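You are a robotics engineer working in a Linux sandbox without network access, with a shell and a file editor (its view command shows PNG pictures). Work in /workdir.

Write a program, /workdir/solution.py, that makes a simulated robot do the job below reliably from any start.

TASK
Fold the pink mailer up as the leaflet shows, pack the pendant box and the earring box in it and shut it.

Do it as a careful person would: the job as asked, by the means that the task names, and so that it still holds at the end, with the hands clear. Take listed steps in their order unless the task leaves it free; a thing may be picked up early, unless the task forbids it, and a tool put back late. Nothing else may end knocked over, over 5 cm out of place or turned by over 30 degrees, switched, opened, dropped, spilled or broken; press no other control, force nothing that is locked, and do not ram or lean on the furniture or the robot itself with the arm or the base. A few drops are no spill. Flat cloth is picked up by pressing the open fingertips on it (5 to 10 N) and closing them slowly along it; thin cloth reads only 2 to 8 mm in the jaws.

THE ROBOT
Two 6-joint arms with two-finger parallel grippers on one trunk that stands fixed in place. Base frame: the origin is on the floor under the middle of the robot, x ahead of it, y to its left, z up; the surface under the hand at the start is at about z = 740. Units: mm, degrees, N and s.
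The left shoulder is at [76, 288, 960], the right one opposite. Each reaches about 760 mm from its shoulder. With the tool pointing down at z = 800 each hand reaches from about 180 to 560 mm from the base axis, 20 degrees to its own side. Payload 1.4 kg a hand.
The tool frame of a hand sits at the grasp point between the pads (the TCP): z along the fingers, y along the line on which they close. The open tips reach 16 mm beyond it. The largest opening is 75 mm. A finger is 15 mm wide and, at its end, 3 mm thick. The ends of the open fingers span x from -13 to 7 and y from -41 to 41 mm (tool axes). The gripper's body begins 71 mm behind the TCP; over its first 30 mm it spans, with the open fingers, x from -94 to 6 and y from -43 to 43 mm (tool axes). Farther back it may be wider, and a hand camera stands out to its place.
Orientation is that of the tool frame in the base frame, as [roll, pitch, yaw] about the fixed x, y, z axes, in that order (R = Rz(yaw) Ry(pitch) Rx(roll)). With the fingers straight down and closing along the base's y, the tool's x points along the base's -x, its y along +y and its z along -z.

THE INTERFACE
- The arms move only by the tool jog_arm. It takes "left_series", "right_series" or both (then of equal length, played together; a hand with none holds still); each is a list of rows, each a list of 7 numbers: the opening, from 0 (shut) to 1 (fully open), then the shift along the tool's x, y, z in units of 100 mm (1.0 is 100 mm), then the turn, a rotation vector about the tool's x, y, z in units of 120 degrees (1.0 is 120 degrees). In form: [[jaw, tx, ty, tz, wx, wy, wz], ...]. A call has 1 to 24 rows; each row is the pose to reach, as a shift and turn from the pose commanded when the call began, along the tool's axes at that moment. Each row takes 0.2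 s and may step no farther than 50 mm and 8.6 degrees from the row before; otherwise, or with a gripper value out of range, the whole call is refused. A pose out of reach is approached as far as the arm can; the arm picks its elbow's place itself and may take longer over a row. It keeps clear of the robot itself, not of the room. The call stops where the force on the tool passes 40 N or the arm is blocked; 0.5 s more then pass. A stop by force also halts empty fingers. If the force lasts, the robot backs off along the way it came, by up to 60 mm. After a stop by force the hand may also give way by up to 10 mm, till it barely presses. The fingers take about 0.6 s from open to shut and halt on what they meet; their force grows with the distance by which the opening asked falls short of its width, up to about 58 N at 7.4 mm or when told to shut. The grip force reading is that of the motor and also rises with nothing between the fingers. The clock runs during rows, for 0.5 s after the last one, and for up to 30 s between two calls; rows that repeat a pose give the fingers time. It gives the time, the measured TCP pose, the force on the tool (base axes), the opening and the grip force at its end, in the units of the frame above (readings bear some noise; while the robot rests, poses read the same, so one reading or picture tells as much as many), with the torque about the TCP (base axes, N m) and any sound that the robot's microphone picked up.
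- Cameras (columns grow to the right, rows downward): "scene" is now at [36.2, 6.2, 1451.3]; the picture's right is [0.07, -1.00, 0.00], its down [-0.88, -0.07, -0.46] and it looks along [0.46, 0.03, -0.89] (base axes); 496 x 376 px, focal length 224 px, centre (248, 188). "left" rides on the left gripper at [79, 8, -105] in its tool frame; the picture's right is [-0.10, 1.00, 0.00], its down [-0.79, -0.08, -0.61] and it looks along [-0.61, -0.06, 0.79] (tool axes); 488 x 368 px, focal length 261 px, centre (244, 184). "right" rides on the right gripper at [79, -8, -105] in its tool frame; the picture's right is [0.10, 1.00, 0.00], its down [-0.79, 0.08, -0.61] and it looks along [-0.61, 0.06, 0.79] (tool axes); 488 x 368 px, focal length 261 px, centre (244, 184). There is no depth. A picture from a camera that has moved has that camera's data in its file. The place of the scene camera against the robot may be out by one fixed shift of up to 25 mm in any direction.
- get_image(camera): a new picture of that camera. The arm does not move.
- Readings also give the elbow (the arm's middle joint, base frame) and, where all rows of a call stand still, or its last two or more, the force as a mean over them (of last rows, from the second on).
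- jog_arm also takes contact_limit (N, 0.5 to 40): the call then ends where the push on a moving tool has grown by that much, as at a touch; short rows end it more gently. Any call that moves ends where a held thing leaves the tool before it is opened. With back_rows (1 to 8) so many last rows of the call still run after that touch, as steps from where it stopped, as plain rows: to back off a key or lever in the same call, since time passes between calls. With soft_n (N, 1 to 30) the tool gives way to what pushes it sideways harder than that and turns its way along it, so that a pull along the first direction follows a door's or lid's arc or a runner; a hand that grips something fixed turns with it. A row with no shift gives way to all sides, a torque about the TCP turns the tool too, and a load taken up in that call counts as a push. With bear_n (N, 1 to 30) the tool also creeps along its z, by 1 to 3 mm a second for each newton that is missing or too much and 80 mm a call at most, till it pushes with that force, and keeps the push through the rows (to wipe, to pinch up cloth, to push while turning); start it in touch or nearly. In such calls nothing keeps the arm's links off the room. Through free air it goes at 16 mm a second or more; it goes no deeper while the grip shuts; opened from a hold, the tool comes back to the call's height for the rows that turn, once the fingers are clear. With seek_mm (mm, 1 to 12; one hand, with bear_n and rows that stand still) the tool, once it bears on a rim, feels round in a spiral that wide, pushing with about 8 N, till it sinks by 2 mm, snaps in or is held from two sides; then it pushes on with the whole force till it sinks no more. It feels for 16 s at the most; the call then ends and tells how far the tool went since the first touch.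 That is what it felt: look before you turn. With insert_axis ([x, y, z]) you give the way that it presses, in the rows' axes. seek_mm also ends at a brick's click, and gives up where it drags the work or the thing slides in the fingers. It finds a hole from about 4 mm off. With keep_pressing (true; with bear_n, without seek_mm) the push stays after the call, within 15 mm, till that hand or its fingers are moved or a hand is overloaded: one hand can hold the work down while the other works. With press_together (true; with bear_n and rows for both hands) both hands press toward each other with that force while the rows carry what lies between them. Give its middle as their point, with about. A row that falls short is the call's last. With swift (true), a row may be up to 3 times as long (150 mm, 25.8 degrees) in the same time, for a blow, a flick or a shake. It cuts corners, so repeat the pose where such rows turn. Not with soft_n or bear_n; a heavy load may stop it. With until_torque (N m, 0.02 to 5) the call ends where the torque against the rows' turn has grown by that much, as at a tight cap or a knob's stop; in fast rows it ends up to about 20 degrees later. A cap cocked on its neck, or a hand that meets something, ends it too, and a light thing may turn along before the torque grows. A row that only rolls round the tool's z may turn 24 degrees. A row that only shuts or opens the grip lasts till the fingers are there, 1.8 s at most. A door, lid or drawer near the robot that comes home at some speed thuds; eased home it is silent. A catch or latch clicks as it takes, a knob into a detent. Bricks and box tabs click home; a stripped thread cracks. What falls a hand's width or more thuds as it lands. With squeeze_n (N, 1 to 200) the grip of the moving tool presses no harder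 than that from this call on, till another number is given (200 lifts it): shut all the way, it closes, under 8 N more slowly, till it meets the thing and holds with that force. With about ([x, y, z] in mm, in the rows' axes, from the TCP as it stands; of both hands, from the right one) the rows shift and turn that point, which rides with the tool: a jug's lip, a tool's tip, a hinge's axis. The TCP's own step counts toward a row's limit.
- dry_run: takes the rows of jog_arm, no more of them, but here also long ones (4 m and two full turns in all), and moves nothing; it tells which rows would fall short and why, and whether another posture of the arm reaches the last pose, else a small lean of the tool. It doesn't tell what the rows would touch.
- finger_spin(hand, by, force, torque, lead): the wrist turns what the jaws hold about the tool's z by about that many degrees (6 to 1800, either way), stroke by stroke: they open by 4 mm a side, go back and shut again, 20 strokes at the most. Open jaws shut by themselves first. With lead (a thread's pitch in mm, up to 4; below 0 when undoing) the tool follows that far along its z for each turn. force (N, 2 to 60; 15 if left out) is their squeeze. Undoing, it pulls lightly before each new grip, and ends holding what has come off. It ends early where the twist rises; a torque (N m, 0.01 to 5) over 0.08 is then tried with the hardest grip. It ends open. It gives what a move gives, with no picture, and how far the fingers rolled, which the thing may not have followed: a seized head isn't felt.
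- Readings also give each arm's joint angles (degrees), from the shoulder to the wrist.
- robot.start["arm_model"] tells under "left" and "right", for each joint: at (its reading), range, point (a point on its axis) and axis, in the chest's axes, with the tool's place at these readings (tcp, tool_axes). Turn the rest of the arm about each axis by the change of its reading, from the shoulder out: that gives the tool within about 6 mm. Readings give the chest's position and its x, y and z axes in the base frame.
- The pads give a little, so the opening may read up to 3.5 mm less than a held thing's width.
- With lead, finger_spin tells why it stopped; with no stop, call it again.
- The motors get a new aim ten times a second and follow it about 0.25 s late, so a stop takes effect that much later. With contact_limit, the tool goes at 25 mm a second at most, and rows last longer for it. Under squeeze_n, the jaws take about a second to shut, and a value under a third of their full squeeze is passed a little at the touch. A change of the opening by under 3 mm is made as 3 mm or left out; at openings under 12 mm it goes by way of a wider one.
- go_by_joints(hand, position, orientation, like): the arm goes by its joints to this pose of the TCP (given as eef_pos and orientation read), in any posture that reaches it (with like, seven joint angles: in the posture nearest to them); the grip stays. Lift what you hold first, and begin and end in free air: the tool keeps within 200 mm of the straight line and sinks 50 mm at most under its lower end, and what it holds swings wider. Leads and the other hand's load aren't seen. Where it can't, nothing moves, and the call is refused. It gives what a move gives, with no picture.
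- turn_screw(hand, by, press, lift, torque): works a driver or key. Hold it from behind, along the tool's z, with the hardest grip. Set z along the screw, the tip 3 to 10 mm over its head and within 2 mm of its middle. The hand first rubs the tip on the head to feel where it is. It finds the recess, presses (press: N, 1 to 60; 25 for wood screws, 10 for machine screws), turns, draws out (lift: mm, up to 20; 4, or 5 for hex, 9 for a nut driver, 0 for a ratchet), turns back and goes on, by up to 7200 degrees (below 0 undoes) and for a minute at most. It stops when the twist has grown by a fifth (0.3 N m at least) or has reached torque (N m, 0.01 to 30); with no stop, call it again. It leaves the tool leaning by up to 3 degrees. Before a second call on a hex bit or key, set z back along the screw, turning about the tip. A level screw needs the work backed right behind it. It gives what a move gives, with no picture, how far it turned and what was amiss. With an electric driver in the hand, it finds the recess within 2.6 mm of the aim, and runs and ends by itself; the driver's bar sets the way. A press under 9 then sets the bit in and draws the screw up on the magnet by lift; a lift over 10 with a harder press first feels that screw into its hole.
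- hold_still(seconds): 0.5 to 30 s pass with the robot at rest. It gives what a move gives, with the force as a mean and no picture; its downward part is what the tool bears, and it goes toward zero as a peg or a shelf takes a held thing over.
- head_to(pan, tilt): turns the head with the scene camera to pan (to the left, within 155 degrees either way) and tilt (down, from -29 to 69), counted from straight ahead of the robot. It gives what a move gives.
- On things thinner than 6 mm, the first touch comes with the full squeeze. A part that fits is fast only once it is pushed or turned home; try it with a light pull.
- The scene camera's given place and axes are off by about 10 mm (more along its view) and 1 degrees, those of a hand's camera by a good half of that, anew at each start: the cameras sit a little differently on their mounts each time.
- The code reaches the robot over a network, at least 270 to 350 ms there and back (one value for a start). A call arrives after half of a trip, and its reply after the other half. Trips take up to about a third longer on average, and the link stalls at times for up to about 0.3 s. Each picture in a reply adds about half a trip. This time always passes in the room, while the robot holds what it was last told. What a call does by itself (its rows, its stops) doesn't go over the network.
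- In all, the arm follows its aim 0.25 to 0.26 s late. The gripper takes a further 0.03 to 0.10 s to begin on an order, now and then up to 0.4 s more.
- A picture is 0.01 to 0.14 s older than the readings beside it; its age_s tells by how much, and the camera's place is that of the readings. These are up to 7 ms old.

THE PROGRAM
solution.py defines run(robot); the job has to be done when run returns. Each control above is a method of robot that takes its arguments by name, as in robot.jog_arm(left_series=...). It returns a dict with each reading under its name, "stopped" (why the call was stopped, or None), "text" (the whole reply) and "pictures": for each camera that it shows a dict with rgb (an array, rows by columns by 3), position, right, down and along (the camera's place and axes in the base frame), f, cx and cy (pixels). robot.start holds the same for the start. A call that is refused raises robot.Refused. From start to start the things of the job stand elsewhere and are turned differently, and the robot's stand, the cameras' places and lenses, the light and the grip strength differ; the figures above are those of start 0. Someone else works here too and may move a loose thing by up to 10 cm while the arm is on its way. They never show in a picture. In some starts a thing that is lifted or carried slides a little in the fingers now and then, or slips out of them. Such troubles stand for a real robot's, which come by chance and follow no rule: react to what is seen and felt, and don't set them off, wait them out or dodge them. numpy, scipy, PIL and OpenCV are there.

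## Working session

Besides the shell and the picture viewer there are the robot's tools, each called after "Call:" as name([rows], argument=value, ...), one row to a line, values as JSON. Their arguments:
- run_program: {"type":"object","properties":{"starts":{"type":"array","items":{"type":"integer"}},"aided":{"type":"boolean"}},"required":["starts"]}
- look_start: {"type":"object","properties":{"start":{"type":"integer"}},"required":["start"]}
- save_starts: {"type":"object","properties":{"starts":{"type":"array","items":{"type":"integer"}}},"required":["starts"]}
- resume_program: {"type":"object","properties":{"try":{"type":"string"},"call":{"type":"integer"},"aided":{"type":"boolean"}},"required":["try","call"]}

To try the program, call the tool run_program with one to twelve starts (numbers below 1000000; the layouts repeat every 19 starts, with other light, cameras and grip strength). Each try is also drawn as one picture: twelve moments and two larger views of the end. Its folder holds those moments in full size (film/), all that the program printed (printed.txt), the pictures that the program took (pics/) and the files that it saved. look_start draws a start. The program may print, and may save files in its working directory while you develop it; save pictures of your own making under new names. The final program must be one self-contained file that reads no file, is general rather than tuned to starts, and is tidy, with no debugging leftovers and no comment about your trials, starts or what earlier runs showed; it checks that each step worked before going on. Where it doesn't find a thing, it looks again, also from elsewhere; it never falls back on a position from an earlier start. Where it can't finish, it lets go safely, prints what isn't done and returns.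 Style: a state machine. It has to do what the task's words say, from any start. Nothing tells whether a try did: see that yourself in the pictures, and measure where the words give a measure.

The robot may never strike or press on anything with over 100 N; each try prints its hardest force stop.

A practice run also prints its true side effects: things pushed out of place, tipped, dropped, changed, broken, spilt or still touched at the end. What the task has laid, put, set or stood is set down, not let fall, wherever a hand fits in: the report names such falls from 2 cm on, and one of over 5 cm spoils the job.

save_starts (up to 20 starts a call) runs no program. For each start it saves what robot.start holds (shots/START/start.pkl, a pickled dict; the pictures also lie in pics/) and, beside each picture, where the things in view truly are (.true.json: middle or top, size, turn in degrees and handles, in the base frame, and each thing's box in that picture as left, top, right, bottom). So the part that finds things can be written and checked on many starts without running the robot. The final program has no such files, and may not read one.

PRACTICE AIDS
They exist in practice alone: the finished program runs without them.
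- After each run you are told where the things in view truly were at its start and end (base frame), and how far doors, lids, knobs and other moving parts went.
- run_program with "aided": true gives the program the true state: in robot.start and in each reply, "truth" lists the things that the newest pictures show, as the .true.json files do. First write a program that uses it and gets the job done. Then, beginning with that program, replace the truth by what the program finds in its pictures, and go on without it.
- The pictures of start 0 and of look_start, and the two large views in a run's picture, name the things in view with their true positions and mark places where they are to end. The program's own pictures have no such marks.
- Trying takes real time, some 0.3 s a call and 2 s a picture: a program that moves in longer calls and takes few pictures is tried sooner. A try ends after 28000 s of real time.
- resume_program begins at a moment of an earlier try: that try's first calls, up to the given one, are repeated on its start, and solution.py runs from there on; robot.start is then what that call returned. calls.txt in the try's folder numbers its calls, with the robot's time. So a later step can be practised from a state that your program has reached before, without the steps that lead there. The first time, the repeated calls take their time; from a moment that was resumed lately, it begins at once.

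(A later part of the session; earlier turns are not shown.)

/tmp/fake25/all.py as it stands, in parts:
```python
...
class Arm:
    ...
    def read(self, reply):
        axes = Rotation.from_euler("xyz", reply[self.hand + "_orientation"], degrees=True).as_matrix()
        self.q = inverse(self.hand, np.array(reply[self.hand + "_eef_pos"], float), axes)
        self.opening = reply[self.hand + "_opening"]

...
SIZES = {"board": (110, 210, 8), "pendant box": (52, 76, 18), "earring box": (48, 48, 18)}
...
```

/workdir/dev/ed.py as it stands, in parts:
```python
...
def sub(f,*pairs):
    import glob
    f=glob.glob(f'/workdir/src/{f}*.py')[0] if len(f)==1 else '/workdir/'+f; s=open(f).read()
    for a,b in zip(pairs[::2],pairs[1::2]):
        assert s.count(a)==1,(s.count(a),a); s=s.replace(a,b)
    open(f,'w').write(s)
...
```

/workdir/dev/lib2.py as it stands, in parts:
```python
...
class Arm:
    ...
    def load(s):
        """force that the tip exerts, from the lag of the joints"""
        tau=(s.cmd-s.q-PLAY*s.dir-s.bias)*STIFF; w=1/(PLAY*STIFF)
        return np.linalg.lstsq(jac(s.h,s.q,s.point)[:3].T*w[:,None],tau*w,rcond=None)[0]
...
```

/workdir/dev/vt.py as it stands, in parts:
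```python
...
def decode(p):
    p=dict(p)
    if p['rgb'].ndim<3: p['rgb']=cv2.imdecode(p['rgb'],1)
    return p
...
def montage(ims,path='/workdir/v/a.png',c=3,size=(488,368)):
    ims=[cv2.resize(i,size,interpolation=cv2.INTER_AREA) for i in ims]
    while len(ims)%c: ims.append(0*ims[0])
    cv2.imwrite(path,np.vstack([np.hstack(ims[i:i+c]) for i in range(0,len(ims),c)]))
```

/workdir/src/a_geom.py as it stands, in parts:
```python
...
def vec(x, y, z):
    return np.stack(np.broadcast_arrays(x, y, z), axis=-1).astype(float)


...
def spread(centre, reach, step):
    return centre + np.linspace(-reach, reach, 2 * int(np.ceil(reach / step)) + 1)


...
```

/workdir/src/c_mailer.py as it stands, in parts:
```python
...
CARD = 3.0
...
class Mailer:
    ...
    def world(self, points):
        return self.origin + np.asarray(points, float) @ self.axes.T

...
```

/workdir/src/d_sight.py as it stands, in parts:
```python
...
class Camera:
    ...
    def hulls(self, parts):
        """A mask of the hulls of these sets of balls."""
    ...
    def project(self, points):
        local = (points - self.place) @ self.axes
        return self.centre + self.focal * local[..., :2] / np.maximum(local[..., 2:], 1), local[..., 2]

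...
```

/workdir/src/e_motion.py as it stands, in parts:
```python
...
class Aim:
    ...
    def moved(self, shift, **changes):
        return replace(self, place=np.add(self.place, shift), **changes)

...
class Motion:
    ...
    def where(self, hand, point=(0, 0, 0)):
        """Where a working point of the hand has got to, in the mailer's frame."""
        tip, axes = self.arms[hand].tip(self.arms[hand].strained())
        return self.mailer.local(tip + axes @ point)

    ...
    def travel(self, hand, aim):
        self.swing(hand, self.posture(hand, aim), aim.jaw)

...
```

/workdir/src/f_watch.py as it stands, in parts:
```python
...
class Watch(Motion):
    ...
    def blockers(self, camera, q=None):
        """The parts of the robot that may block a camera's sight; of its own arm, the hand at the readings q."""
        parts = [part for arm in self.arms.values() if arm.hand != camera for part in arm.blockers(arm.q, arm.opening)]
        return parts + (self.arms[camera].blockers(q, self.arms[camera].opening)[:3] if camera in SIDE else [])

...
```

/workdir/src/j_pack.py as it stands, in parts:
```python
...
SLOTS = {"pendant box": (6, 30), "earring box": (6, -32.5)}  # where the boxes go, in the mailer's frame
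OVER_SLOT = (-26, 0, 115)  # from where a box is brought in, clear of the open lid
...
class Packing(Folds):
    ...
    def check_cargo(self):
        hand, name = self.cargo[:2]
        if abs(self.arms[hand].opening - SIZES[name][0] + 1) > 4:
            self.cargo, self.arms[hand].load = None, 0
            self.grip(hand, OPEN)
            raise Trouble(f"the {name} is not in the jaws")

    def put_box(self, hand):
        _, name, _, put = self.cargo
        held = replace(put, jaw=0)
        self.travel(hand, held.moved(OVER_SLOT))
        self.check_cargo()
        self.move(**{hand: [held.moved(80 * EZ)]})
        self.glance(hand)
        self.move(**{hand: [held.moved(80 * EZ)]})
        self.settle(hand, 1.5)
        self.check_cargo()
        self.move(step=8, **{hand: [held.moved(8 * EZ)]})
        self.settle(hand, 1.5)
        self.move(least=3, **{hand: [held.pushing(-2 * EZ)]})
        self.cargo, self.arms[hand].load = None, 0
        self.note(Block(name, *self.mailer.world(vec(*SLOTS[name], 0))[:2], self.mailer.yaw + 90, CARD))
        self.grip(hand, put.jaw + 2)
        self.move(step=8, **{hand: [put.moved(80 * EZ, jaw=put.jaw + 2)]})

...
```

```bash
cd /workdir && cat src/k_job.py && cat dev/j1.py && cat dev/cargo.py && cat dev/vt.py
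```

```text
# ---------------------------------------------------------------- the state machine

MOST_ATTEMPTS = 5
LOOK, CREASE = "see how the mailer stands", "crease the back wall"


@dataclass
class Station:
    """A part of the table where the arms reach a group of folds well."""
    name: str
    x: tuple             # the least and the best distance ahead
    y: tuple             # the best and the most distance to the left
    depth: float         # the least distance from the table's edge
    room: float          # the least gap to the board and the boxes
    reach: float = 1e3   # the most distance from FAR_REACH

    def cost(self, x, y, front_edge):
        beyond = [self.x[0] - x, y - self.y[1], front_edge + self.depth - x, np.hypot(x - FAR_REACH[0], y - FAR_REACH[1]) - self.reach]
        return ((x - self.x[1]) / 25) ** 2 + ((y - self.y[0]) / 60) ** 2 + sum((np.maximum(b, 0) / 4) ** 2 for b in beyond)


FAR_REACH = (30, -60)  # the right hand lifts the front wall only while the mailer is near enough to this point
NEAR = Station("the back wall", (285, 310), (190, 260), 85, 30)
FAR = Station("the front wall", (360, 385), (190, 250), 108, 30, 450)
RIGHT = Station("the right wall", (365, 385), (190, 240), 80, 45)
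LEFT = Station("the left wall", (375, 390), (110, 135), 75, 25)
LAST = Station("the lid", (415, 425), (110, 160), 80, 25, 435)


@dataclass
class State:
    name: str
    hand: str                                    # the hand that acts
    act: Callable
    outcome: dict = field(default_factory=dict)  # how the creases that it changes should stand afterwards
    alone: bool = False                          # the other hand has to let go first
    checked: bool = True                         # a look follows
    lets_go: bool = True                         # the hand that acts has to let go first


class Job(Packing):
    """Goes from state to state. Which one is due follows from what was last seen and felt, so a failed one recurs."""

    def __init__(self, robot):
        super().__init__(robot)
        self.calibrated = self.creased = self.pressed = self.finished = False
        self.tabs = dict.fromkeys(SIDE, 0)  # how many tabs of each side wall have clicked into their slots
        self.attempts = Counter()
        self.unsure, self.last_hand = None, "left"

    def run(self):
        while state := next(self.agenda(), None):
            self.attempts[state.name] += 1
            if self.attempts[state.name] > MOST_ATTEMPTS:
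                return self.give_up(state)
            try:
                self.perform(state)
            except (Trouble, self.robot.Refused) as trouble:
                self.recover(state, trouble)
        print("The mailer is folded, packed and shut.")

    def perform(self, state):
        if state.checked:
            self.last_hand = state.hand
            self.unsure = {name: (min(angle, self.mailer.folds[name]) - 12, max(angle, self.mailer.folds[name]) + 12)
                           for name, angle in state.outcome.items() if name not in self.fixed}
        if self.calibrated and (state.alone or not self.holding(OTHER[state.hand])):
            self.clear(OTHER[state.hand])
        if state.lets_go:
            self.release(state.hand)
        state.act()
        self.mailer = self.mailer.folded(state.outcome)

    def recover(self, state, trouble):
        """Draws the hands that hold nothing out of the card, and checks where the mailer is.

        Where a state keeps failing, the holds are given up too, so that the mailer is placed and held anew.
        """
        print(f"Could not {state.name}: {trouble}.")
        free = [hand for hand in SIDE if not self.holding(hand)]
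        steps = [partial(self.withdraw, hand) for hand in free if self.mailer and not self.arms[hand].load]
        if isinstance(trouble, Crowded) or self.attempts[state.name] == 3:
            steps += [partial(self.park, hand) for hand in 2 * free]
        if self.attempts[state.name] == 3:
            steps += [partial(self.clear, hand) for hand in self.holds]
        if self.calibrated:
            steps.append(self.relocate)
            self.unsure = self.unsure or {}
        self.attempt(steps)

    def attempt(self, steps):
        for step in steps:
            with suppress(Trouble, self.robot.Refused):
                step()

    def withdraw(self, hand):
        arm, obstacles = self.arms[hand], self.obstacles(hand)
        for _ in range(2):
            if self.room(hand, arm.q[None], arm.opening, obstacles)[0] > 12:
                break
            aim = self.now(hand)
            self.move(least=2, **{hand: [aim]})
            self.grip(hand, min(OPEN, arm.opening + 16) if arm.opening > 2 else 0)
            aims = [aim.drawn_back(back, jaw=arm.jaw).moved(up * EZ) for back, up in ((45, 10), (25, 30), (0, 45))]
            postures = np.array([self.posture(hand, aim) for aim in aims])
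            room = np.minimum(self.room(hand, postures, arm.jaw, obstacles), 3 * joint_margin(postures))
            self.move(step=8, **{hand: [aims[np.argmax(np.minimum(room, 12) + [6, 3, 0])]]})

    def give_up(self, state):
        self.attempt([self.put_box_back] * bool(self.cargo) + [partial(self.clear, hand) for hand in 2 * list(SIDE)])
        left = [f"the {name} is not packed" for name in SLOTS if name not in self.packed] + ["the mailer is not shut"]
        print(f"Gave up trying to {state.name}; {', '.join(left)}.")

    # -- which state is due

    def agenda(self):
        """The states that remain, in their order. Only the first is acted on before the list is drawn up anew."""
        if not self.calibrated:
            yield State("survey the table", "left", self.prepare, checked=False)
        if self.unsure is not None:
            hand = OTHER[self.last_hand] if self.holding(self.last_hand) else self.last_hand
            yield State(LOOK, hand, partial(self.inspect, hand), alone=self.attempts[LOOK] > 1, checked=False)
        for hand in filter(self.slipped, SIDE):
            yield State(f"loosen the {hand} hand's slipped hold", hand, partial(self.release, hand))
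        if not self.creased:
            yield from self.end_walls()
        for side in ("right", "left"):
            if not self.latched(side):
                yield from self.side(side)
        if len(self.packed) < len(SLOTS):
            yield from self.boxes()
        if not (self.pressed and self.tucked() and self.mailer.folds["lid"] > 80):
            yield from self.lid()
        if self.holds:
            hand = next(iter(self.holds))
            yield State("let go", hand, partial(self.release, hand), {"lid": 90})
        if not self.finished:
            yield State("stand clear", "left", self.finish, checked=False)

    def end_walls(self):
        folds = self.mailer.folds
        if folds["back wall"] < 52:
            yield from self.placed(NEAR)
            if folds["back wall"] < 28:
                if folds["left lid wing"] < 6:
                    yield State("hook the left lid wing", "left", partial(self.hook, "left", (180, 131.3), 90),
                                {"left lid wing": 11}, True)
                yield State("lift the back wall", "left", self.lift_back_wall,
                            {"back wall": 42, "lid": 0, "left lid wing": 18}, True)
            yield State("push the back wall up", "left", partial(self.push_back_wall, "left", False),
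                        {"back wall": 70, "lid": 0}, True)
        if folds["front wall"] < 28:
            yield from self.placed(FAR)
            if folds["right front ear"] < 6:
                yield State("hook the right front ear", "left", partial(self.hook, "left", (-80, -135), -90),
                            {"right front ear": 11}, True)
            yield State("lift the front wall", "right", self.lift_front_wall,
                        {"front wall": 47, "right front ear": 18}, True)
        yield State(CREASE, "left", partial(self.push_back_wall, "left", True),
                    {"back wall": 90, "lid": 0, "left back ear": -28, "right back ear": -28}, True)

    def side(self, side):
        folds, other = self.mailer.folds, OTHER[side]
        if self.latched(other):
            yield from self.held(other, "wall")
        elif self.holding(other) != "clasp" or folds["front wall"] < 78:
            if folds[f"{side} outer wall"] < 5:
                yield from self.placed(RIGHT)
            yield State("clasp the front wall", other, partial(self.clasp, other), {"front wall": 89}, True)
        if folds[f"{side} outer wall"] < 28 and folds[f"{side} wall top"] + folds[f"{side} inner wall"] < 50:
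            if folds[f"{side} lid wing"] > 8:
                yield State(f"open the {side} lid wing", side, partial(self.open_wing, side), {f"{side} lid wing": -5})
            for ear in ears(side):
                if folds[ear] < 78:
                    yield State(f"fold the {ear} in", side, partial(self.fold_ear, side, ear),
                                {ear: 84, "back wall": folds["back wall"] - 4 * ("back" in ear)})
            if not self.latched(other) and folds["back wall"] < 84:
                yield State("set the back wall upright", side, partial(self.nudge_back_wall, side), {"back wall": 89})
            if self.latched(other):
                yield from self.placed(LEFT)
            yield State(f"raise the {side} wall", side, partial(self.raise_side_wall, side),
                        dict(zip(side_wall(side), (46, 11, 11))))
        yield State(f"roll the {side} wall", side, partial(self.latch, side), dict.fromkeys(side_wall(side), 90))

    def boxes(self):
        yield from self.placed(LAST)
        if self.cargo:
            yield State(f"put the {self.cargo[1]} in", self.cargo[0], partial(self.put_box, self.cargo[0]), alone=True)
        for name in SLOTS:
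            if name not in self.packed:
                hand = "left" if name in self.blocks and self.blocks[name].y > self.mailer.y + 90 else "right"
                yield State(f"pack the {name}", hand, partial(self.take_box, hand, name), {}, True, False)

    def lid(self):
        folds = self.mailer.folds
        if not self.holds:
            yield from self.placed(LAST)
        if not self.tucked() and (folds["tuck flap"] < 50 or folds["right lid wing"] < 83):
            yield from self.held("left", "wall")
            if folds["tuck flap"] < 50:
                yield State("fold the tuck flap", "right", partial(self.fold_tuck_flap, "right"), {"lid": -6, "tuck flap": 57})
            yield State("fold the right lid wing", "right", partial(self.fold_wing, "right"),
                        {"lid": folds["lid"], "right lid wing": 92})
        yield from self.held("right", "rim")
        if not self.tucked():
            if folds["left lid wing"] < 83:
                yield State("fold the left lid wing", "left", partial(self.fold_wing, "left"),
                            {"lid": folds["lid"], "left lid wing": 92})
            if folds["lid"] < 36:
                yield State("lower the lid", "left", partial(self.press_lid, "left", 84, 1.9), {"lid": 45})
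            yield State("tuck the flap in", "left", partial(self.tuck_in, "left"), {"lid": 88, "tuck flap": 90})
        yield State("press the lid shut", "left", self.shut, {"lid": 90, "tuck flap": 90})

    def held(self, hand, kind):
        if self.holding(hand) != kind:
            take = self.take_wall if kind == "wall" else self.take_rim
            yield State(f"hold the {hand} {kind}", hand, partial(take, hand), {}, self.holding(OTHER[hand]) != "clasp", False)

    def placed(self, station):
        name, goal = f"move the mailer to work on {station.name}", self.best_place(station)
        askew = abs(wrap(self.mailer.yaw)) > 5
        amiss = norm(goal.origin - self.mailer.origin) > 12 and self.unfit(station, self.mailer) > self.unfit(station, goal) + 4
        if (askew or amiss) and self.attempts[name] < MOST_ATTEMPTS:
            sides = [side for side in ("right", "left") if self.latched(side) and not self.arms[side].load
                     and self.mailer.folds[f"{side} lid wing"] < 45]
            if sides:
                hand = next((side for side in sides if self.holding(side) == "wall"), sides[-1 if self.mailer.y > 120 else 0])
                yield from self.held(hand, "wall")
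                yield State(name, hand, partial(self.drag, hand, goal), alone=True, lets_go=False)
            yield State(name, "left", partial(self.carry, goal), {}, True)

    def unfit(self, station, mailer):
        cramped = max(station.room - self.gap(mailer, SIZES), 0), max(14 - self.gap(mailer, ["leaflet"]), 0)
        return station.cost(mailer.x, mailer.y, self.front_edge) + sum((lack / 5) ** 2 for lack in cramped)

    def best_place(self, station):
        places = sorted(itertools.product(range(270, 480, 10), range(40, 290, 10)),
                        key=lambda place: station.cost(*place, self.front_edge))
        least, best = np.inf, None
        for place in itertools.takewhile(lambda place: station.cost(*place, self.front_edge) < least, places):
            mailer = Mailer(*place, 0, self.mailer.folds)
            if (unfit := self.unfit(station, mailer)) < least:
                least, best = unfit, mailer
        return best

    def latched(self, side):
        return self.tabs[side] >= 2 and self.rolled(side)

    def rolled(self, side):
        outer, top, inner = (self.mailer.folds[name] for name in side_wall(side))
        return outer > 72 and top + inner > 144

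    def tucked(self):
        """Left to itself the flap springs far back, so only behind the front wall does it stay bent in."""
        return self.mailer.folds["lid"] > 56 and self.mailer.folds["tuck flap"] > 80

    # -- actions

    def prepare(self):
        self.survey()
        self.calibrate()
        self.calibrated = True

    def inspect(self, hand):
        """Looks at the creases that are unsure. After a look that made no sense, all loose ones are, more each time."""
        slack, unsure = 25 * (self.attempts[LOOK] - 1), dict(self.unsure)
        for name, fold in self.mailer.folds.items():
            if slack and name not in self.fixed:
                low, high = unsure.get(name, (fold, fold))
                unsure[name] = max(min(low, fold - slack), -45), min(max(high, fold + slack), 140)
        self.look(hand, unsure)
        self.unsure, self.attempts[LOOK] = None, 0
        self.creased |= self.attempts[CREASE] > 0 and self.mailer.folds["back wall"] > 90.5 - 3 * self.attempts[CREASE]
        for side in filter(self.latched, SIDE):
            self.fixed.update(side_wall(side) + ears(side))
        if all(map(self.latched, SIDE)):
            self.fixed.update(("front wall", "back wall"))
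        self.mailer = self.mailer.folded(dict.fromkeys(self.fixed, 90))

    def latch(self, side):
        before = self.clicks - self.tabs[side] * self.rolled(side)
        self.unsure.update(zip(side_wall(side), ((0, 90), (0, 95), (0, 95))))
        try:
            self.roll_side_wall(side, self.rolled(side))
        finally:
            self.tabs[side] = self.clicks - before
        if self.tabs[side] < 2:
            raise Trouble(f"the tabs of the {side} wall have not clicked")
        self.unsure = {}

    def shut(self):
        self.pressed = self.press_lid("left", 91, 8) < 4

    def finish(self):
        self.clear(*SIDE)
        self.finished = True


class D(Job):
    """logs"""
    def true(s):
        m, T = true_mailer(s.robot.truth.values(), s.mailer); last = max(t['n'] for t in s.robot.truth.values())
        p = true_mailer([t for t in s.robot.truth.values() if t['n'] >= min(last, getattr(s, 'since', 0))], m)[0]; return p
    def accept(s, hand, costs, aims):
        z = aims[len(aims) // 2].axes[:, 2]
        print(f'   plan {hand[0]} cost', np.minimum(costs, 999).round().astype(int), f'lean {np.degrees(np.arccos(-z[2])):.0f} to {atan2(-z[1], -z[0]):.0f} cam {atan2(aims[len(aims) // 2].axes[1, 0], aims[len(aims) // 2].axes[0, 0]):.0f}')
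        super().accept(hand, costs, aims)
    def view(s, camera, doubt=None):
        v = super().view(camera, doubt); s.since = s.since if getattr(s, 'seen', 0) else s.robot.n; s.seen = getattr(s, 'seen', []) + [v]; return v
    def report(s, tag):
        fits = ' '.join('%.3f/%d' % (a, b / 1000) for a, b in (v.misfit(s.mailer) for v in s.seen)); s.seen = []
        if not s.robot.truth: return print('  ', tag, fits, brief(s.mailer))
        t = s.true(); fresh = {k.replace('pink mailer ', '') for k, v in s.robot.truth.items() if v['n'] >= s.since}
        g = getattr(s, 'gauge', np.zeros(3)); d = np.array([s.mailer.x - t.x, s.mailer.y - t.y, s.mailer.yaw - t.yaw]) - g
        if tag == 'glance' and norm(d * [1, 1, 2]) < 3.5 and max(map(float, re.findall(r'(\S+)/', fits))) < .02: return
        print('  ', tag, fits, 'at', np.array([s.mailer.x, s.mailer.y, s.mailer.yaw]).round(), 'off', d, *([f'{short(k)}={s.mailer.folds[k]:.0f}' + (f'({t.folds[k]:.0f})' if abs(s.mailer.folds[k] - t.folds[k]) > 2.5 and k in fresh else '') for k in CREASES if (abs(t.folds[k]) > 2 or abs(s.mailer.folds[k]) > 2) and k not in s.fixed] if tag == 'look' else []))
    def look(s, hand, unsure):
        s.seen = []
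        try: super().look(hand, unsure)
        finally: s.report('look')
    def glance(s, hand):
        s.seen = []
        try: super().glance(hand)
        finally: s.report('glance')
    def relocate(s):
        s.seen = []; super().relocate(); s.report('relocate')
    def fit_errors(s, *a):
        s.worst = super().fit_errors(*a); return s.worst
    def prepare(s):
        super().prepare(); s.seen = []
        if s.robot.truth: t = s.true(); s.gauge = np.array([s.mailer.x - t.x, s.mailer.y - t.y, s.mailer.yaw - t.yaw])
        print('   cal', brief(s.mailer), 'gauge', getattr(s, 'gauge', 0), 'worst %.1f' % s.worst, 'edge', s.front_edge, {k: np.array([b.x, b.y, b.yaw]).round() for k, b in s.blocks.items()}, 'leaflet', s.things.get('leaflet', np.zeros((1, 4)))[:, 0].min().round())
    def bear_down(s, hand, aim, kind, *a):
        if kind == 'pin': print('   pin at', aim.place[:2])
        super().bear_down(hand, aim, kind, *a)
    def move(s, step=12, least=1, **aims):
        super().move(step, least, **aims)
        if traceback.extract_stack()[-2].name == 'seat_tabs' and norm(list(aims.values())[0][-1].force) > 10:
            (h, seq), = aims.items(); print('   press', s.where(h, seq[-1].point).round(1), norm(seq[-1].force), s.robot.last[h + '_ft_force'])
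    def push(s, *a):
        lag = super().push(*a); print('   lag %.1f' % lag); return lag
    def grip(s, hand, jaw, squeeze=FULL_SQUEEZE):
        o = super().grip(hand, jaw, squeeze)
        if jaw == 0 and o > 1: print(f'   grip {hand[0]} {o}')
        return o
    def note(s, b):
        super().note(b); t = s.robot.truth.get(b.name)
        if t and s.calibrated: print('   box', b.name, np.array([b.x, b.y, b.yaw, b.floor]), 'true', np.array(t['centre']) + np.r_[s.gauge[:2], 0], t['yaw'], t.get('tilt'), 'local', s.mailer.local(b.centre))
    def perform(s, state):
        if not state.name.startswith('see'):
            s.k = getattr(s, 'k', 0) + 1; s.attempts[state.name] -= 1; s.k -= 1; save_mark(s, str(s.k + 1)); s.k += 1; s.attempts[state.name] += 1
            print(f'{s.k} {state.name} [call {s.robot.n} t {s.robot.last.get("time", 0):.0f} cpu {time.process_time():.0f}]')
            if STOP and re.search(STOP, state.name) or s.attempts[state.name] > REPEATS: raise SystemError('stop')
        for h, hold in s.holds.items():
            if hold.kind != 'pin' and hold.place is not None and norm(s.where(h) - hold.place) > 5: print('   hold off', h, hold.kind, s.where(h) - hold.place)
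        if getattr(s, 'troubles', 0) > TROUBLES: raise SystemError('stop')
        super().perform(state)
    def recover(s, state, trouble):
        s.troubles = getattr(s, 'troubles', 0) + 1; print('  !!', [f.name for f in traceback.extract_tb(trouble.__traceback__)][3:]); super().recover(state, trouble)
_resume = Arm.resume
def resume(a):
    lag = a.command - a.q - PLAY * a.drift - a.trim; c = _resume(a)
    if c: print('   resync', a.hand[0], lag)
    return c
Arm.resume = resume
def body(s):
    s.troubles = 0; s.run()
def run(robot): launch(robot, D, body)
STOP, TROUBLES, REPEATS = '', 5, 4
exec(open('/workdir/dev/vt.py').read())
np.set_printoptions(precision=1,suppress=True,linewidth=200)
for run in sorted(glob.glob('/workdir/runs/12[79]_*')):
  try: d=pickle.load(open(f'{run}/mark_24.pkl','rb'))
  except Exception: continue
  arm=Arm.__new__(Arm); arm.__dict__.update(d['_arms']['right'])
  for n,cam,p,st,truth,m in pickle.load(open(f'{run}/log.pkl','rb')):
    if cam=='right' and 45<st['right'][1]<52:
        tip,ax=arm.tip(st['right'][0])
        for t in (truth.values() if isinstance(truth,dict) else truth or []):
            if t['name'].endswith('box') and t['centre'][2]>790: print(run[14:],n,t['name'][:4],(np.array(t['centre'])+np.r_[d['gauge'][:2],0]-tip)@ax,t.get('tilt'),st['right'][1])
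"""vision test helpers on logs"""
import glob,pickle,json,sys,time
exec(''.join(open(f).read() for f in sorted(glob.glob('/workdir/src/[a-d]_*.py'))))
np.set_printoptions(precision=1,suppress=True,linewidth=200)
def short(n): return ''.join(w[0] for w in n.replace('lid wing', 'wing').replace('lid','Lid').split())
def brief(m): return f'{m.x:.1f} {m.y:.1f} {m.yaw:.1f} ' + ' '.join(f'{short(k)}={v:.0f}' for k, v in m.folds.items() if abs(v) > 1.5)
src=open('/workdir/old/harness.py').read(); exec(src[src.index('def true_mailer'):src.index('def brief')])
def pose_of(p): return np.array(p['position'],float),Rotation.from_matrix(np.column_stack([p[k] for k in ('right','down','along')])).as_matrix()
def decode(p):
    p=dict(p)
    if p['rgb'].ndim<3: p['rgb']=cv2.imdecode(p['rgb'],1)
    return p
def draw(v,m,rgb,zoom=1,reach=3):
    im=cv2.resize(rgb[...,::-1],None,fx=zoom,fy=zoom,interpolation=cv2.INTER_CUBIC); b=cv2.resize(v.blocked,None,fx=zoom,fy=zoom,interpolation=0)>0
    im[b]=im[b]*.7+[50,30,0]; e=v.edges(m)
    if len(e.panel):
        o,f=v.offsets(e,reach)
        for u,fr,ok in zip(e.pixels,e.free,f): cv2.circle(im,tuple(np.round((u+.5)*zoom-.5).astype(int)),1,((0,255,0) if fr else (255,255,0)) if ok else (0,0,255),-1)
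    return im
def montage(ims,path='/workdir/v/a.png',c=3,size=(488,368)):
    ims=[cv2.resize(i,size,interpolation=cv2.INTER_AREA) for i in ims]
    while len(ims)%c: ims.append(0*ims[0])
    cv2.imwrite(path,np.vstack([np.hstack(ims[i:i+c]) for i in range(0,len(ims),c)]))
```

```bash
cd /workdir && sed -n '/^class Arm/,$p' src/b_arm.py && sed -n '/^class Aim/,/^class Motion/p' src/e_motion.py
```

```text
class Arm:
    """One arm: what its motors read, what it was last told, and how its true pose differs.

    `errors` holds the joints' offsets (0:6), the shift and turn of the camera on its mount (6:12),
    those of the whole arm (12:18), and how much more than FLEX the big and small joints sag (18:20).
    """

    def __init__(self, hand, start):
        self.hand, self.errors = hand, np.zeros(20)
        self.read(start)
        chain, (place, axes) = Chain(hand, self.q), given_pose(start["pictures"][hand])
        self.mount = chain.axes.T @ (place - chain.tcp), chain.axes.T @ axes
        self.jaw = self.asked = min(self.opening, OPEN)  # the opening that is planned, and the one last sent
        self.drift = np.zeros(6)
        self.load, self.squeeze = 0.0, None  # the radius of what the fingers carry, and how hard they hold it
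        self.halt()

    def read(self, reply):
        axes = Rotation.from_euler("xyz", reply[self.hand + "_orientation"], degrees=True).as_matrix()
        self.q = inverse(self.hand, np.array(reply[self.hand + "_eef_pos"], float), axes)
        self.opening = reply[self.hand + "_opening"]

    def halt(self):
        """After a stop, the robot's command is where the arm stands."""
        self.command, self.target = self.q.copy(), self.q.copy()
        self.trim, self.push, self.adrift = np.zeros(6), np.zeros(6), False

    def fall_short(self, before, last, distance):
        """The call has ended so far short of its last command."""
        self.halt()
        length = norm(Chain(self.hand, last).tcp - Chain(self.hand, before).tcp)
        self.command, self.adrift = last + (before - last) * min(distance / (length + .1), 1), True

    def resume(self):
        """The robot may change its command as the jaws let go. In free air, that shows as an unexplained lag."""
        expected = self.q + PLAY * self.drift
        changed = self.adrift and (np.abs(self.command - expected - self.trim) > 2 * PLAY + .25).any()
        if changed:
            self.command, self.trim = expected, np.zeros(6)
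        self.adrift = False
        return changed

    def sag(self, q, errors):
        return errors[:6] + FLEX * (1 + np.repeat(errors[18:], 3)) * Chain(self.hand, q).weight()

    def frame(self, q, errors=None):
        """True place and axes of the tool at the readings q."""
        errors = self.errors if errors is None else errors
        chain, tilt = Chain(self.hand, q + self.sag(q, errors)), turn(errors[15:18])
        return PIVOT + (chain.tcp - PIVOT) @ tilt.T + errors[12:15], tilt @ chain.axes

    def tip(self, q=None):
        tcp, axes = self.frame(self.q if q is None else q)
        return tcp + axes @ TIP, axes

    def strained(self):
        """The readings at which the free arm would stand as it now does under its load."""
        return self.q - FLEX * STIFFNESS * (self.command - self.q - PLAY * self.drift - self.trim)

    def camera(self, q, errors=None):
        errors = self.errors if errors is None else errors
        tcp, axes = self.frame(q, errors)
        return tcp + axes @ (self.mount[0] + errors[6:9]), axes @ turn(errors[9:12]) @ self.mount[1]

    def posture(self, tip, axes):
        """The readings at which the fingertips truly have this pose."""
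        tilt = turn(self.errors[15:18])
        q = inverse(self.hand, PIVOT + (tip - axes @ TIP - PIVOT - self.errors[12:15]) @ tilt, tilt.T @ axes)
        return q - self.sag(q - self.errors[:6], self.errors)

    def outline(self, q, opening):
        """Balls that outline the hand and the arm in one posture."""
        (tcp, axes), hand = self.frame(q), hand_balls(opening)
        return np.r_[np.c_[tcp + hand[:, :3] @ axes.T, hand[:, 3]], link_balls(Chain(self.hand, q))]

    def blockers(self, q, opening):
        """Sets of balls whose hulls cover the arm in a picture: the fingers, the hand's body, its camera, the links."""
        (tcp, axes), chain, parts = self.frame(q), Chain(self.hand, q), []
        for s in (1, -1):
            parts.append([(x, s * (opening / 2 + y), 16 - depth, 2) for depth in (0, 87) for x in (7, -7 - depth)
                          for y in (0, 2 + .3 * depth)])
        parts += [[(x, y, z, 3) for x in (6, -94) for y in (-62, 62) for z in (-71, -101)],
                  [(-14, 0, -108, 8), (60, 0, -108, 8)], [(70, 0, -108, 27), (85, 0, -108, 27)]]
        parts = [np.c_[tcp + np.array(part)[:, :3] @ axes.T, np.array(part)[:, 3]] for part in parts]
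        joints = [tcp + axes @ [-44, 0, -115], chain.wrist, chain.knuckle, chain.elbow, chain.shoulder]
        return parts + [balls(line(a, b, 50), r) for a, b, r in zip(joints, joints[1:], (38, 45, 50, 60))]

    def clearance(self, postures, opening, obstacles):
        """For each posture, how far the fingers and the rest of the arm keep from the obstacle balls."""
        (tcp, axes), links = self.frame(postures), link_balls(Chain(self.hand, postures))
        tcp, axes, links, points, radii = map(np.float32, (tcp, axes, links, obstacles[:, :3], obstacles[:, 3]))
        found = []
        for batch in np.array_split(np.arange(len(tcp)), min(len(tcp), len(tcp) * len(points) // 40000 + 1)):
            fingers, rest = hand_distance((points - tcp[batch, None]) @ axes[batch], float(opening))
            centres = links[batch, :, :3]
            squares = (dot(centres, centres)[..., None] - 2 * centres @ points.T).min(1) + dot(points, points)
            rest = np.minimum(rest, np.sqrt(np.abs(squares)) - links[0, 0, 3])
            found.append([(fingers - radii).min(1), (rest - radii).min(1)])
        return np.concatenate(found, 1, dtype=float)

    def headroom(self, postures, opening):
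        """For each posture, how far the fingers and the rest of the arm keep from the table and the room's sides."""
        (tcp, axes), hand = self.frame(postures), hand_balls(opening)
        links = link_balls(Chain(self.hand, postures))
        centres = np.concatenate([tcp[:, None] + hand[:, :3] @ axes.transpose(0, 2, 1), links[..., :3]], 1)
        room = np.minimum(centres[..., 2] - TABLE, ROOM_SIDE - np.abs(centres[..., 1])) - np.r_[hand[:, 3], links[0, :, 3]]
        tips = np.r_[hand[:, 2] > -40, np.zeros(links.shape[1], bool)]
        return room[:, tips].min(1), room[:, ~tips].min(1)


class Aim:
    """A pose for a hand, in the mailer's frame."""
    place: np.ndarray          # where the working point is to be
    axes: np.ndarray
    jaw: float = 0.0           # opening in mm
    force: tuple = (0, 0, 0)   # what the working point is to push with
    point: tuple = (0, 0, 0)   # the working point, from midway between the tips, in the tool's axes
    folds: dict = field(default_factory=dict)  # the creases that stand otherwise by then

    def moved(self, shift, **changes):
        return replace(self, place=np.add(self.place, shift), **changes)

    def pushing(self, force):
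        return replace(self, force=force)

    def slack(self):
        return replace(self, force=(0, 0, 0))

    def drawn_back(self, distance, **changes):
        return self.moved(-distance * self.axes[:, 2], **changes)

    def tip(self, mailer):
        return mailer.world(self.place - self.axes @ self.point), mailer.axes @ self.axes


class Motion:
```

```bash
cd /workdir && python3 dev/cargo.py 2>&1 | grep -E "start3[589]|start40|start22" ; cat > dev/cg.py <<'E'
exec(open('/workdir/dev/vt.py').read())
ims=[]
for run in ('129_start39','129_start38','129_start40'):
  k=0
  for n,cam,p,st,truth,m in pickle.load(open(f'/workdir/runs/{run}/log.pkl','rb')):
    if cam=='right' and 45<st['right'][1]<53 and k<3:
        im=decode(p)['rgb'][...,::-1].copy(); cv2.putText(im,f'{run[-2:]} {n}',(5,20),0,.7,(0,255,255),2); ims.append(im); k+=1
montage(ims)
E
python3 dev/cg.py; grep -n -A14 "pack the pendant" runs/129_start39/out.txt | cut -c1-200 | head -40
```

```text
129_start22 433 pend [ 0.5  1.2 -2.9] 1 51.0
129_start22 462 earr [ 0.1  0.7 -2.3] 0 47.1
129_start35 455 pend [-0.1  2.9 -2.1] 0 51.0
129_start35 485 earr [ 4.5  2.8 -7.2] 0 47.0
129_start38 432 pend [-2.1 -0.6 -3.4] 1 50.9
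129_start38 459 earr [ 7.3  0.  -9. ] 0 47.0
129_start39 425 pend [-25.7  -0.2  13.3] 4 50.9
129_start39 428 pend [-26.8  -1.4  15.5] 17 50.9
129_start39 431 pend [-25.2   0.2  14.4] 5 50.9
129_start39 434 pend [-25.4  -1.6  16.8] 17 50.9
129_start39 447 pend [-26.9  -2.9  14.2] 9 50.9
129_start39 454 pend [-25.7   0.1  13.4] 5 50.9
129_start39 459 pend [-28.7  -2.5  14.5] 51 50.9
129_start39 461 pend [-26.4  -1.6  14.3] 17 50.9
129_start39 464 pend [-27.1  -1.1  14.6] 17 50.9
129_start39 466 pend [-28.1  -0.8  14.5] 51 50.9
129_start40 433 pend [1.9 0.6 0.2] 1 51.1
129_start40 464 earr [ 6.   1.2 -5.6] 0 47.2
129_start40 467 earr [ 4.8 -0.2 -4.4] 18 47.2
129_start40 470 earr [ 5.8  1.1 -5. ] 49 47.2
129_start40 472 earr [ 5.9  1.6 -4.9] 40 47.2
129_start40 476 earr [ 6.9  1.1 -6.2] 1 47.2
129_start40 479 earr [ 6.7  0.  -5. ] 17 47.2
129_start40 482 earr [ 6.6  1.5 -5.1] 1 47.2
129_start40 487 earr [ 5.9  0.9 -2. ] 22 46.8
129_start40 489 earr [ 5.4  0.8 -3. ] 48 46.8
129_start40 492 earr [ 7.   1.5 -2.3] 4 46.8
129_start40 495 earr [ 6.1  1.2 -1.3] 17 46.8
111:24 pack the pendant box [call 408 t 1069 cpu 95]
112-box pendant box [488.9 -203.2 -16.5 8. ] true [488.9 -203.4 757. ] 164.0 0 local [ 67.8 -311.2 17. ]
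113-plan r cost [0 0 0 4 13] lean 32 to 180 cam -180
114-box pendant box [487.6 -204.5 -16.5 8. ] true [488.9 -203.4 757. ] 164.0 0 local [ 66.5 -312.5 17. ]
115-grip r 50.9
116-25 put the pendant box in [call 421 t 1100 cpu 96]
117-glance 0.058/50 at [419. 108. 0.] off [-11.6 -4.9 1.1]
118-!! ['put_box', 'glance', 'glance']
119-Could not put the pendant box in: the mailer is not where it was.
120-relocate 0.037/7 at [419. 108. 0.] off [-14.9 -4.8 1.6]
121-look 0.000/57 at [428. 113. 2.] off [0. 1.1 0.6] L=-3(-1) lw=-4
122-26 put the pendant box in [call 428 t 1117 cpu 98]
123-glance 0.086/48 at [428. 113. 2.] off [-18.9 -8. 10.9]
124-!! ['put_box', 'glance', 'glance']
125-Could not put the pendant box in: the mailer is not where it was.
```

View /workdir/v/a.png

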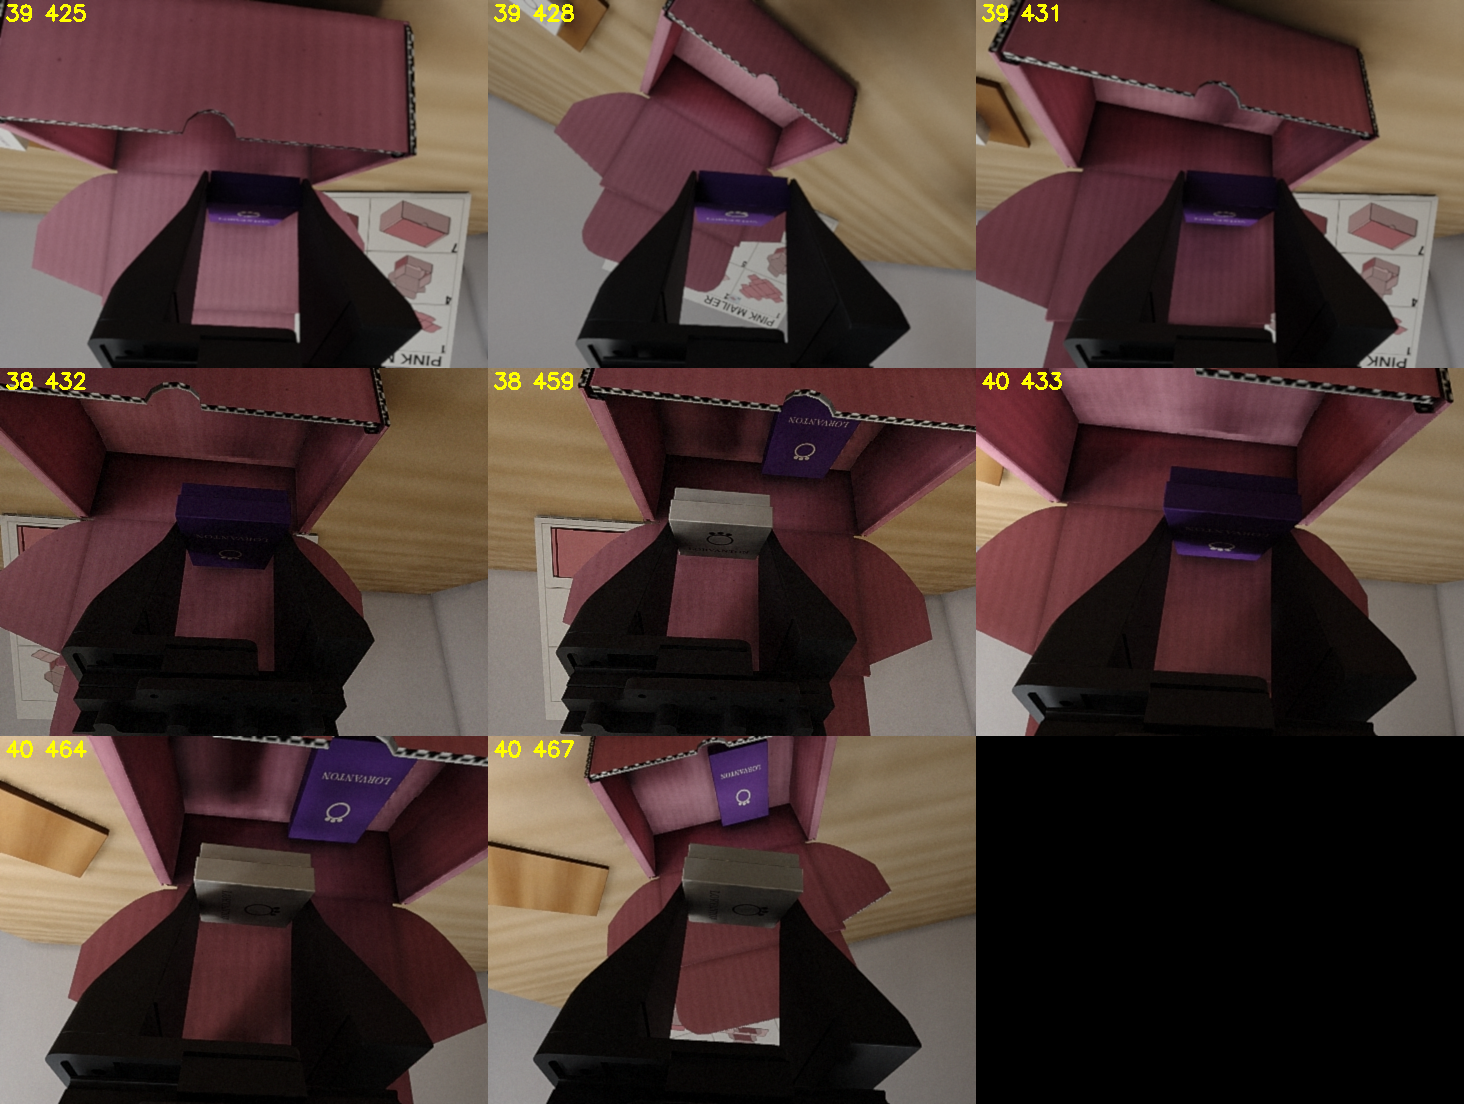

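```bash
cd /workdir && cat dev/ed.py && cat > /tmp/e.py <<'E'
exec(open('/workdir/dev/ed.py').read())
sub('b','''the fingers, the hand's body, its camera, the links."""''','''fingers, load, hand, camera and links."""''',
'''        parts += [[(x, y, z, 3) for x in (6, -94) for y in (-62, 62) for z in (-71, -101)],
''','''        parts += [[(0, s * self.load / 5, 16, .8 * self.load) for s in (1, -1)],
                  [(x, y, z, 3) for x in (6, -94) for y in (-62, 62) for z in (-71, -101)],
''')
sub('f','self.arms[camera].opening)[:3]','self.arms[camera].opening)[:4]')
sub('j','''    def put_box(self, hand):
        _, name, _, put = self.cargo
        held = replace(put, jaw=0)
        self.travel(hand, held.moved(OVER_SLOT))
        self.check_cargo()
''','''    def cargo_slip(self):
        """How far ahead of its intended place in the jaws the box lies. The hand has to be over the mailer."""
        hand, name, _, put = self.cargo
        arm, view = self.arms[hand], self.view(hand)
        own = view.purple if name == "pendant box" else view.pale | view.wood
        fingers = view.hulls(arm.blockers(arm.q, arm.opening)[:2])
        evidence = np.float32(2.0 * own - (view.card | view.purple | view.pale | view.wood)) * (1 - fingers)
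        width, length, height = SIZES[name]
        corners = vec(*SLOTS[name], CARD) + self.where(hand, put.point) - put.place + list(
            itertools.product((-length / 2, length / 2), (-width / 2, width / 2), (0, height)))

        def merit(slip):
            mask, (pixels, _) = np.zeros(evidence.shape, np.uint8), view.project(self.mailer.world(corners + slip))
            cv2.fillConvexPoly(mask, cv2.convexHull(np.int32(4 * pixels)), 1, shift=2)
            return np.sum(evidence * mask)

        return max(vec(*np.meshgrid(spread(0, 40, 2), 0, spread(0, 8, 2))).reshape(-1, 3), key=merit)

    def put_box(self, hand):
        _, name, _, put = self.cargo
        held = replace(put, jaw=0)
        self.travel(hand, held.moved(OVER_SLOT))
        self.check_cargo()
''')
E
python3 /tmp/e.py; grep -n "def vec" -A4 src/a_geom.py; grep -n "def spread" -A4 src/a_geom.py; grep -n "def where" -A6 src/e_motion.py; cat dev/at.py; grep -n "HALF_LENGTH" src/c_mailer.py | head -3; grep -n "^TIP" src/*.py
```

```text
"""helper for edits"""
def sub(f,*pairs):
    import glob
    f=glob.glob(f'/workdir/src/{f}*.py')[0] if len(f)==1 else '/workdir/'+f; s=open(f).read()
    for a,b in zip(pairs[::2],pairs[1::2]):
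        assert s.count(a)==1,(s.count(a),a); s=s.replace(a,b)
    open(f,'w').write(s)
def between(f,start,end,new):
    import glob
    f=glob.glob(f'/workdir/src/{f}*.py')[0] if len(f)==1 else '/workdir/'+f; s=open(f).read()
    a=s.index(start); b=s.index(end,a+1) if end else len(s); open(f,'w').write(s[:a]+new+s[b:])
62:def vec(x, y, z):
63-    return np.stack(np.broadcast_arrays(x, y, z), axis=-1).astype(float)
64-
65-
66-def turn(rotvec):
89:def spread(centre, reach, step):
90-    return centre + np.linspace(-reach, reach, 2 * int(np.ceil(reach / step)) + 1)
91-
92-
93-def sheet(corner, along, across, step):
162:    def where(self, hand, point=(0, 0, 0)):
163-        """Where a working point of the hand has got to, in the mailer's frame."""
164-        tip, axes = self.arms[hand].tip(self.arms[hand].strained())
165-        return self.mailer.local(tip + axes @ point)
166-
167-    def now(self, hand):
168-        """The aim at which the hand stays as it is, without pushing."""
"""exec with RUN, MARK set: gives `job` restored on a perfect robot"""
import sys
sys.argv=['x',RUN,str(MARK)]
exec(open('/workdir/dev/fake.py').read().split('try: job.run()')[0])
4:HALF_LENGTH, HALF_WIDTH, WALL = 54.0, 88.0, 63.2
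41:        "base": Panel("", (0, 0), (1, 0), both_halves([(-HALF_LENGTH, HALF_WIDTH), (HALF_LENGTH, HALF_WIDTH)])),
42:        "front wall": Panel("base", (-HALF_LENGTH, 0), (-1, 0),
src/b_arm.py:7:TIP = np.array([-2.0, 0, 16])                    # midway between the fingertips, in the tool frame
```

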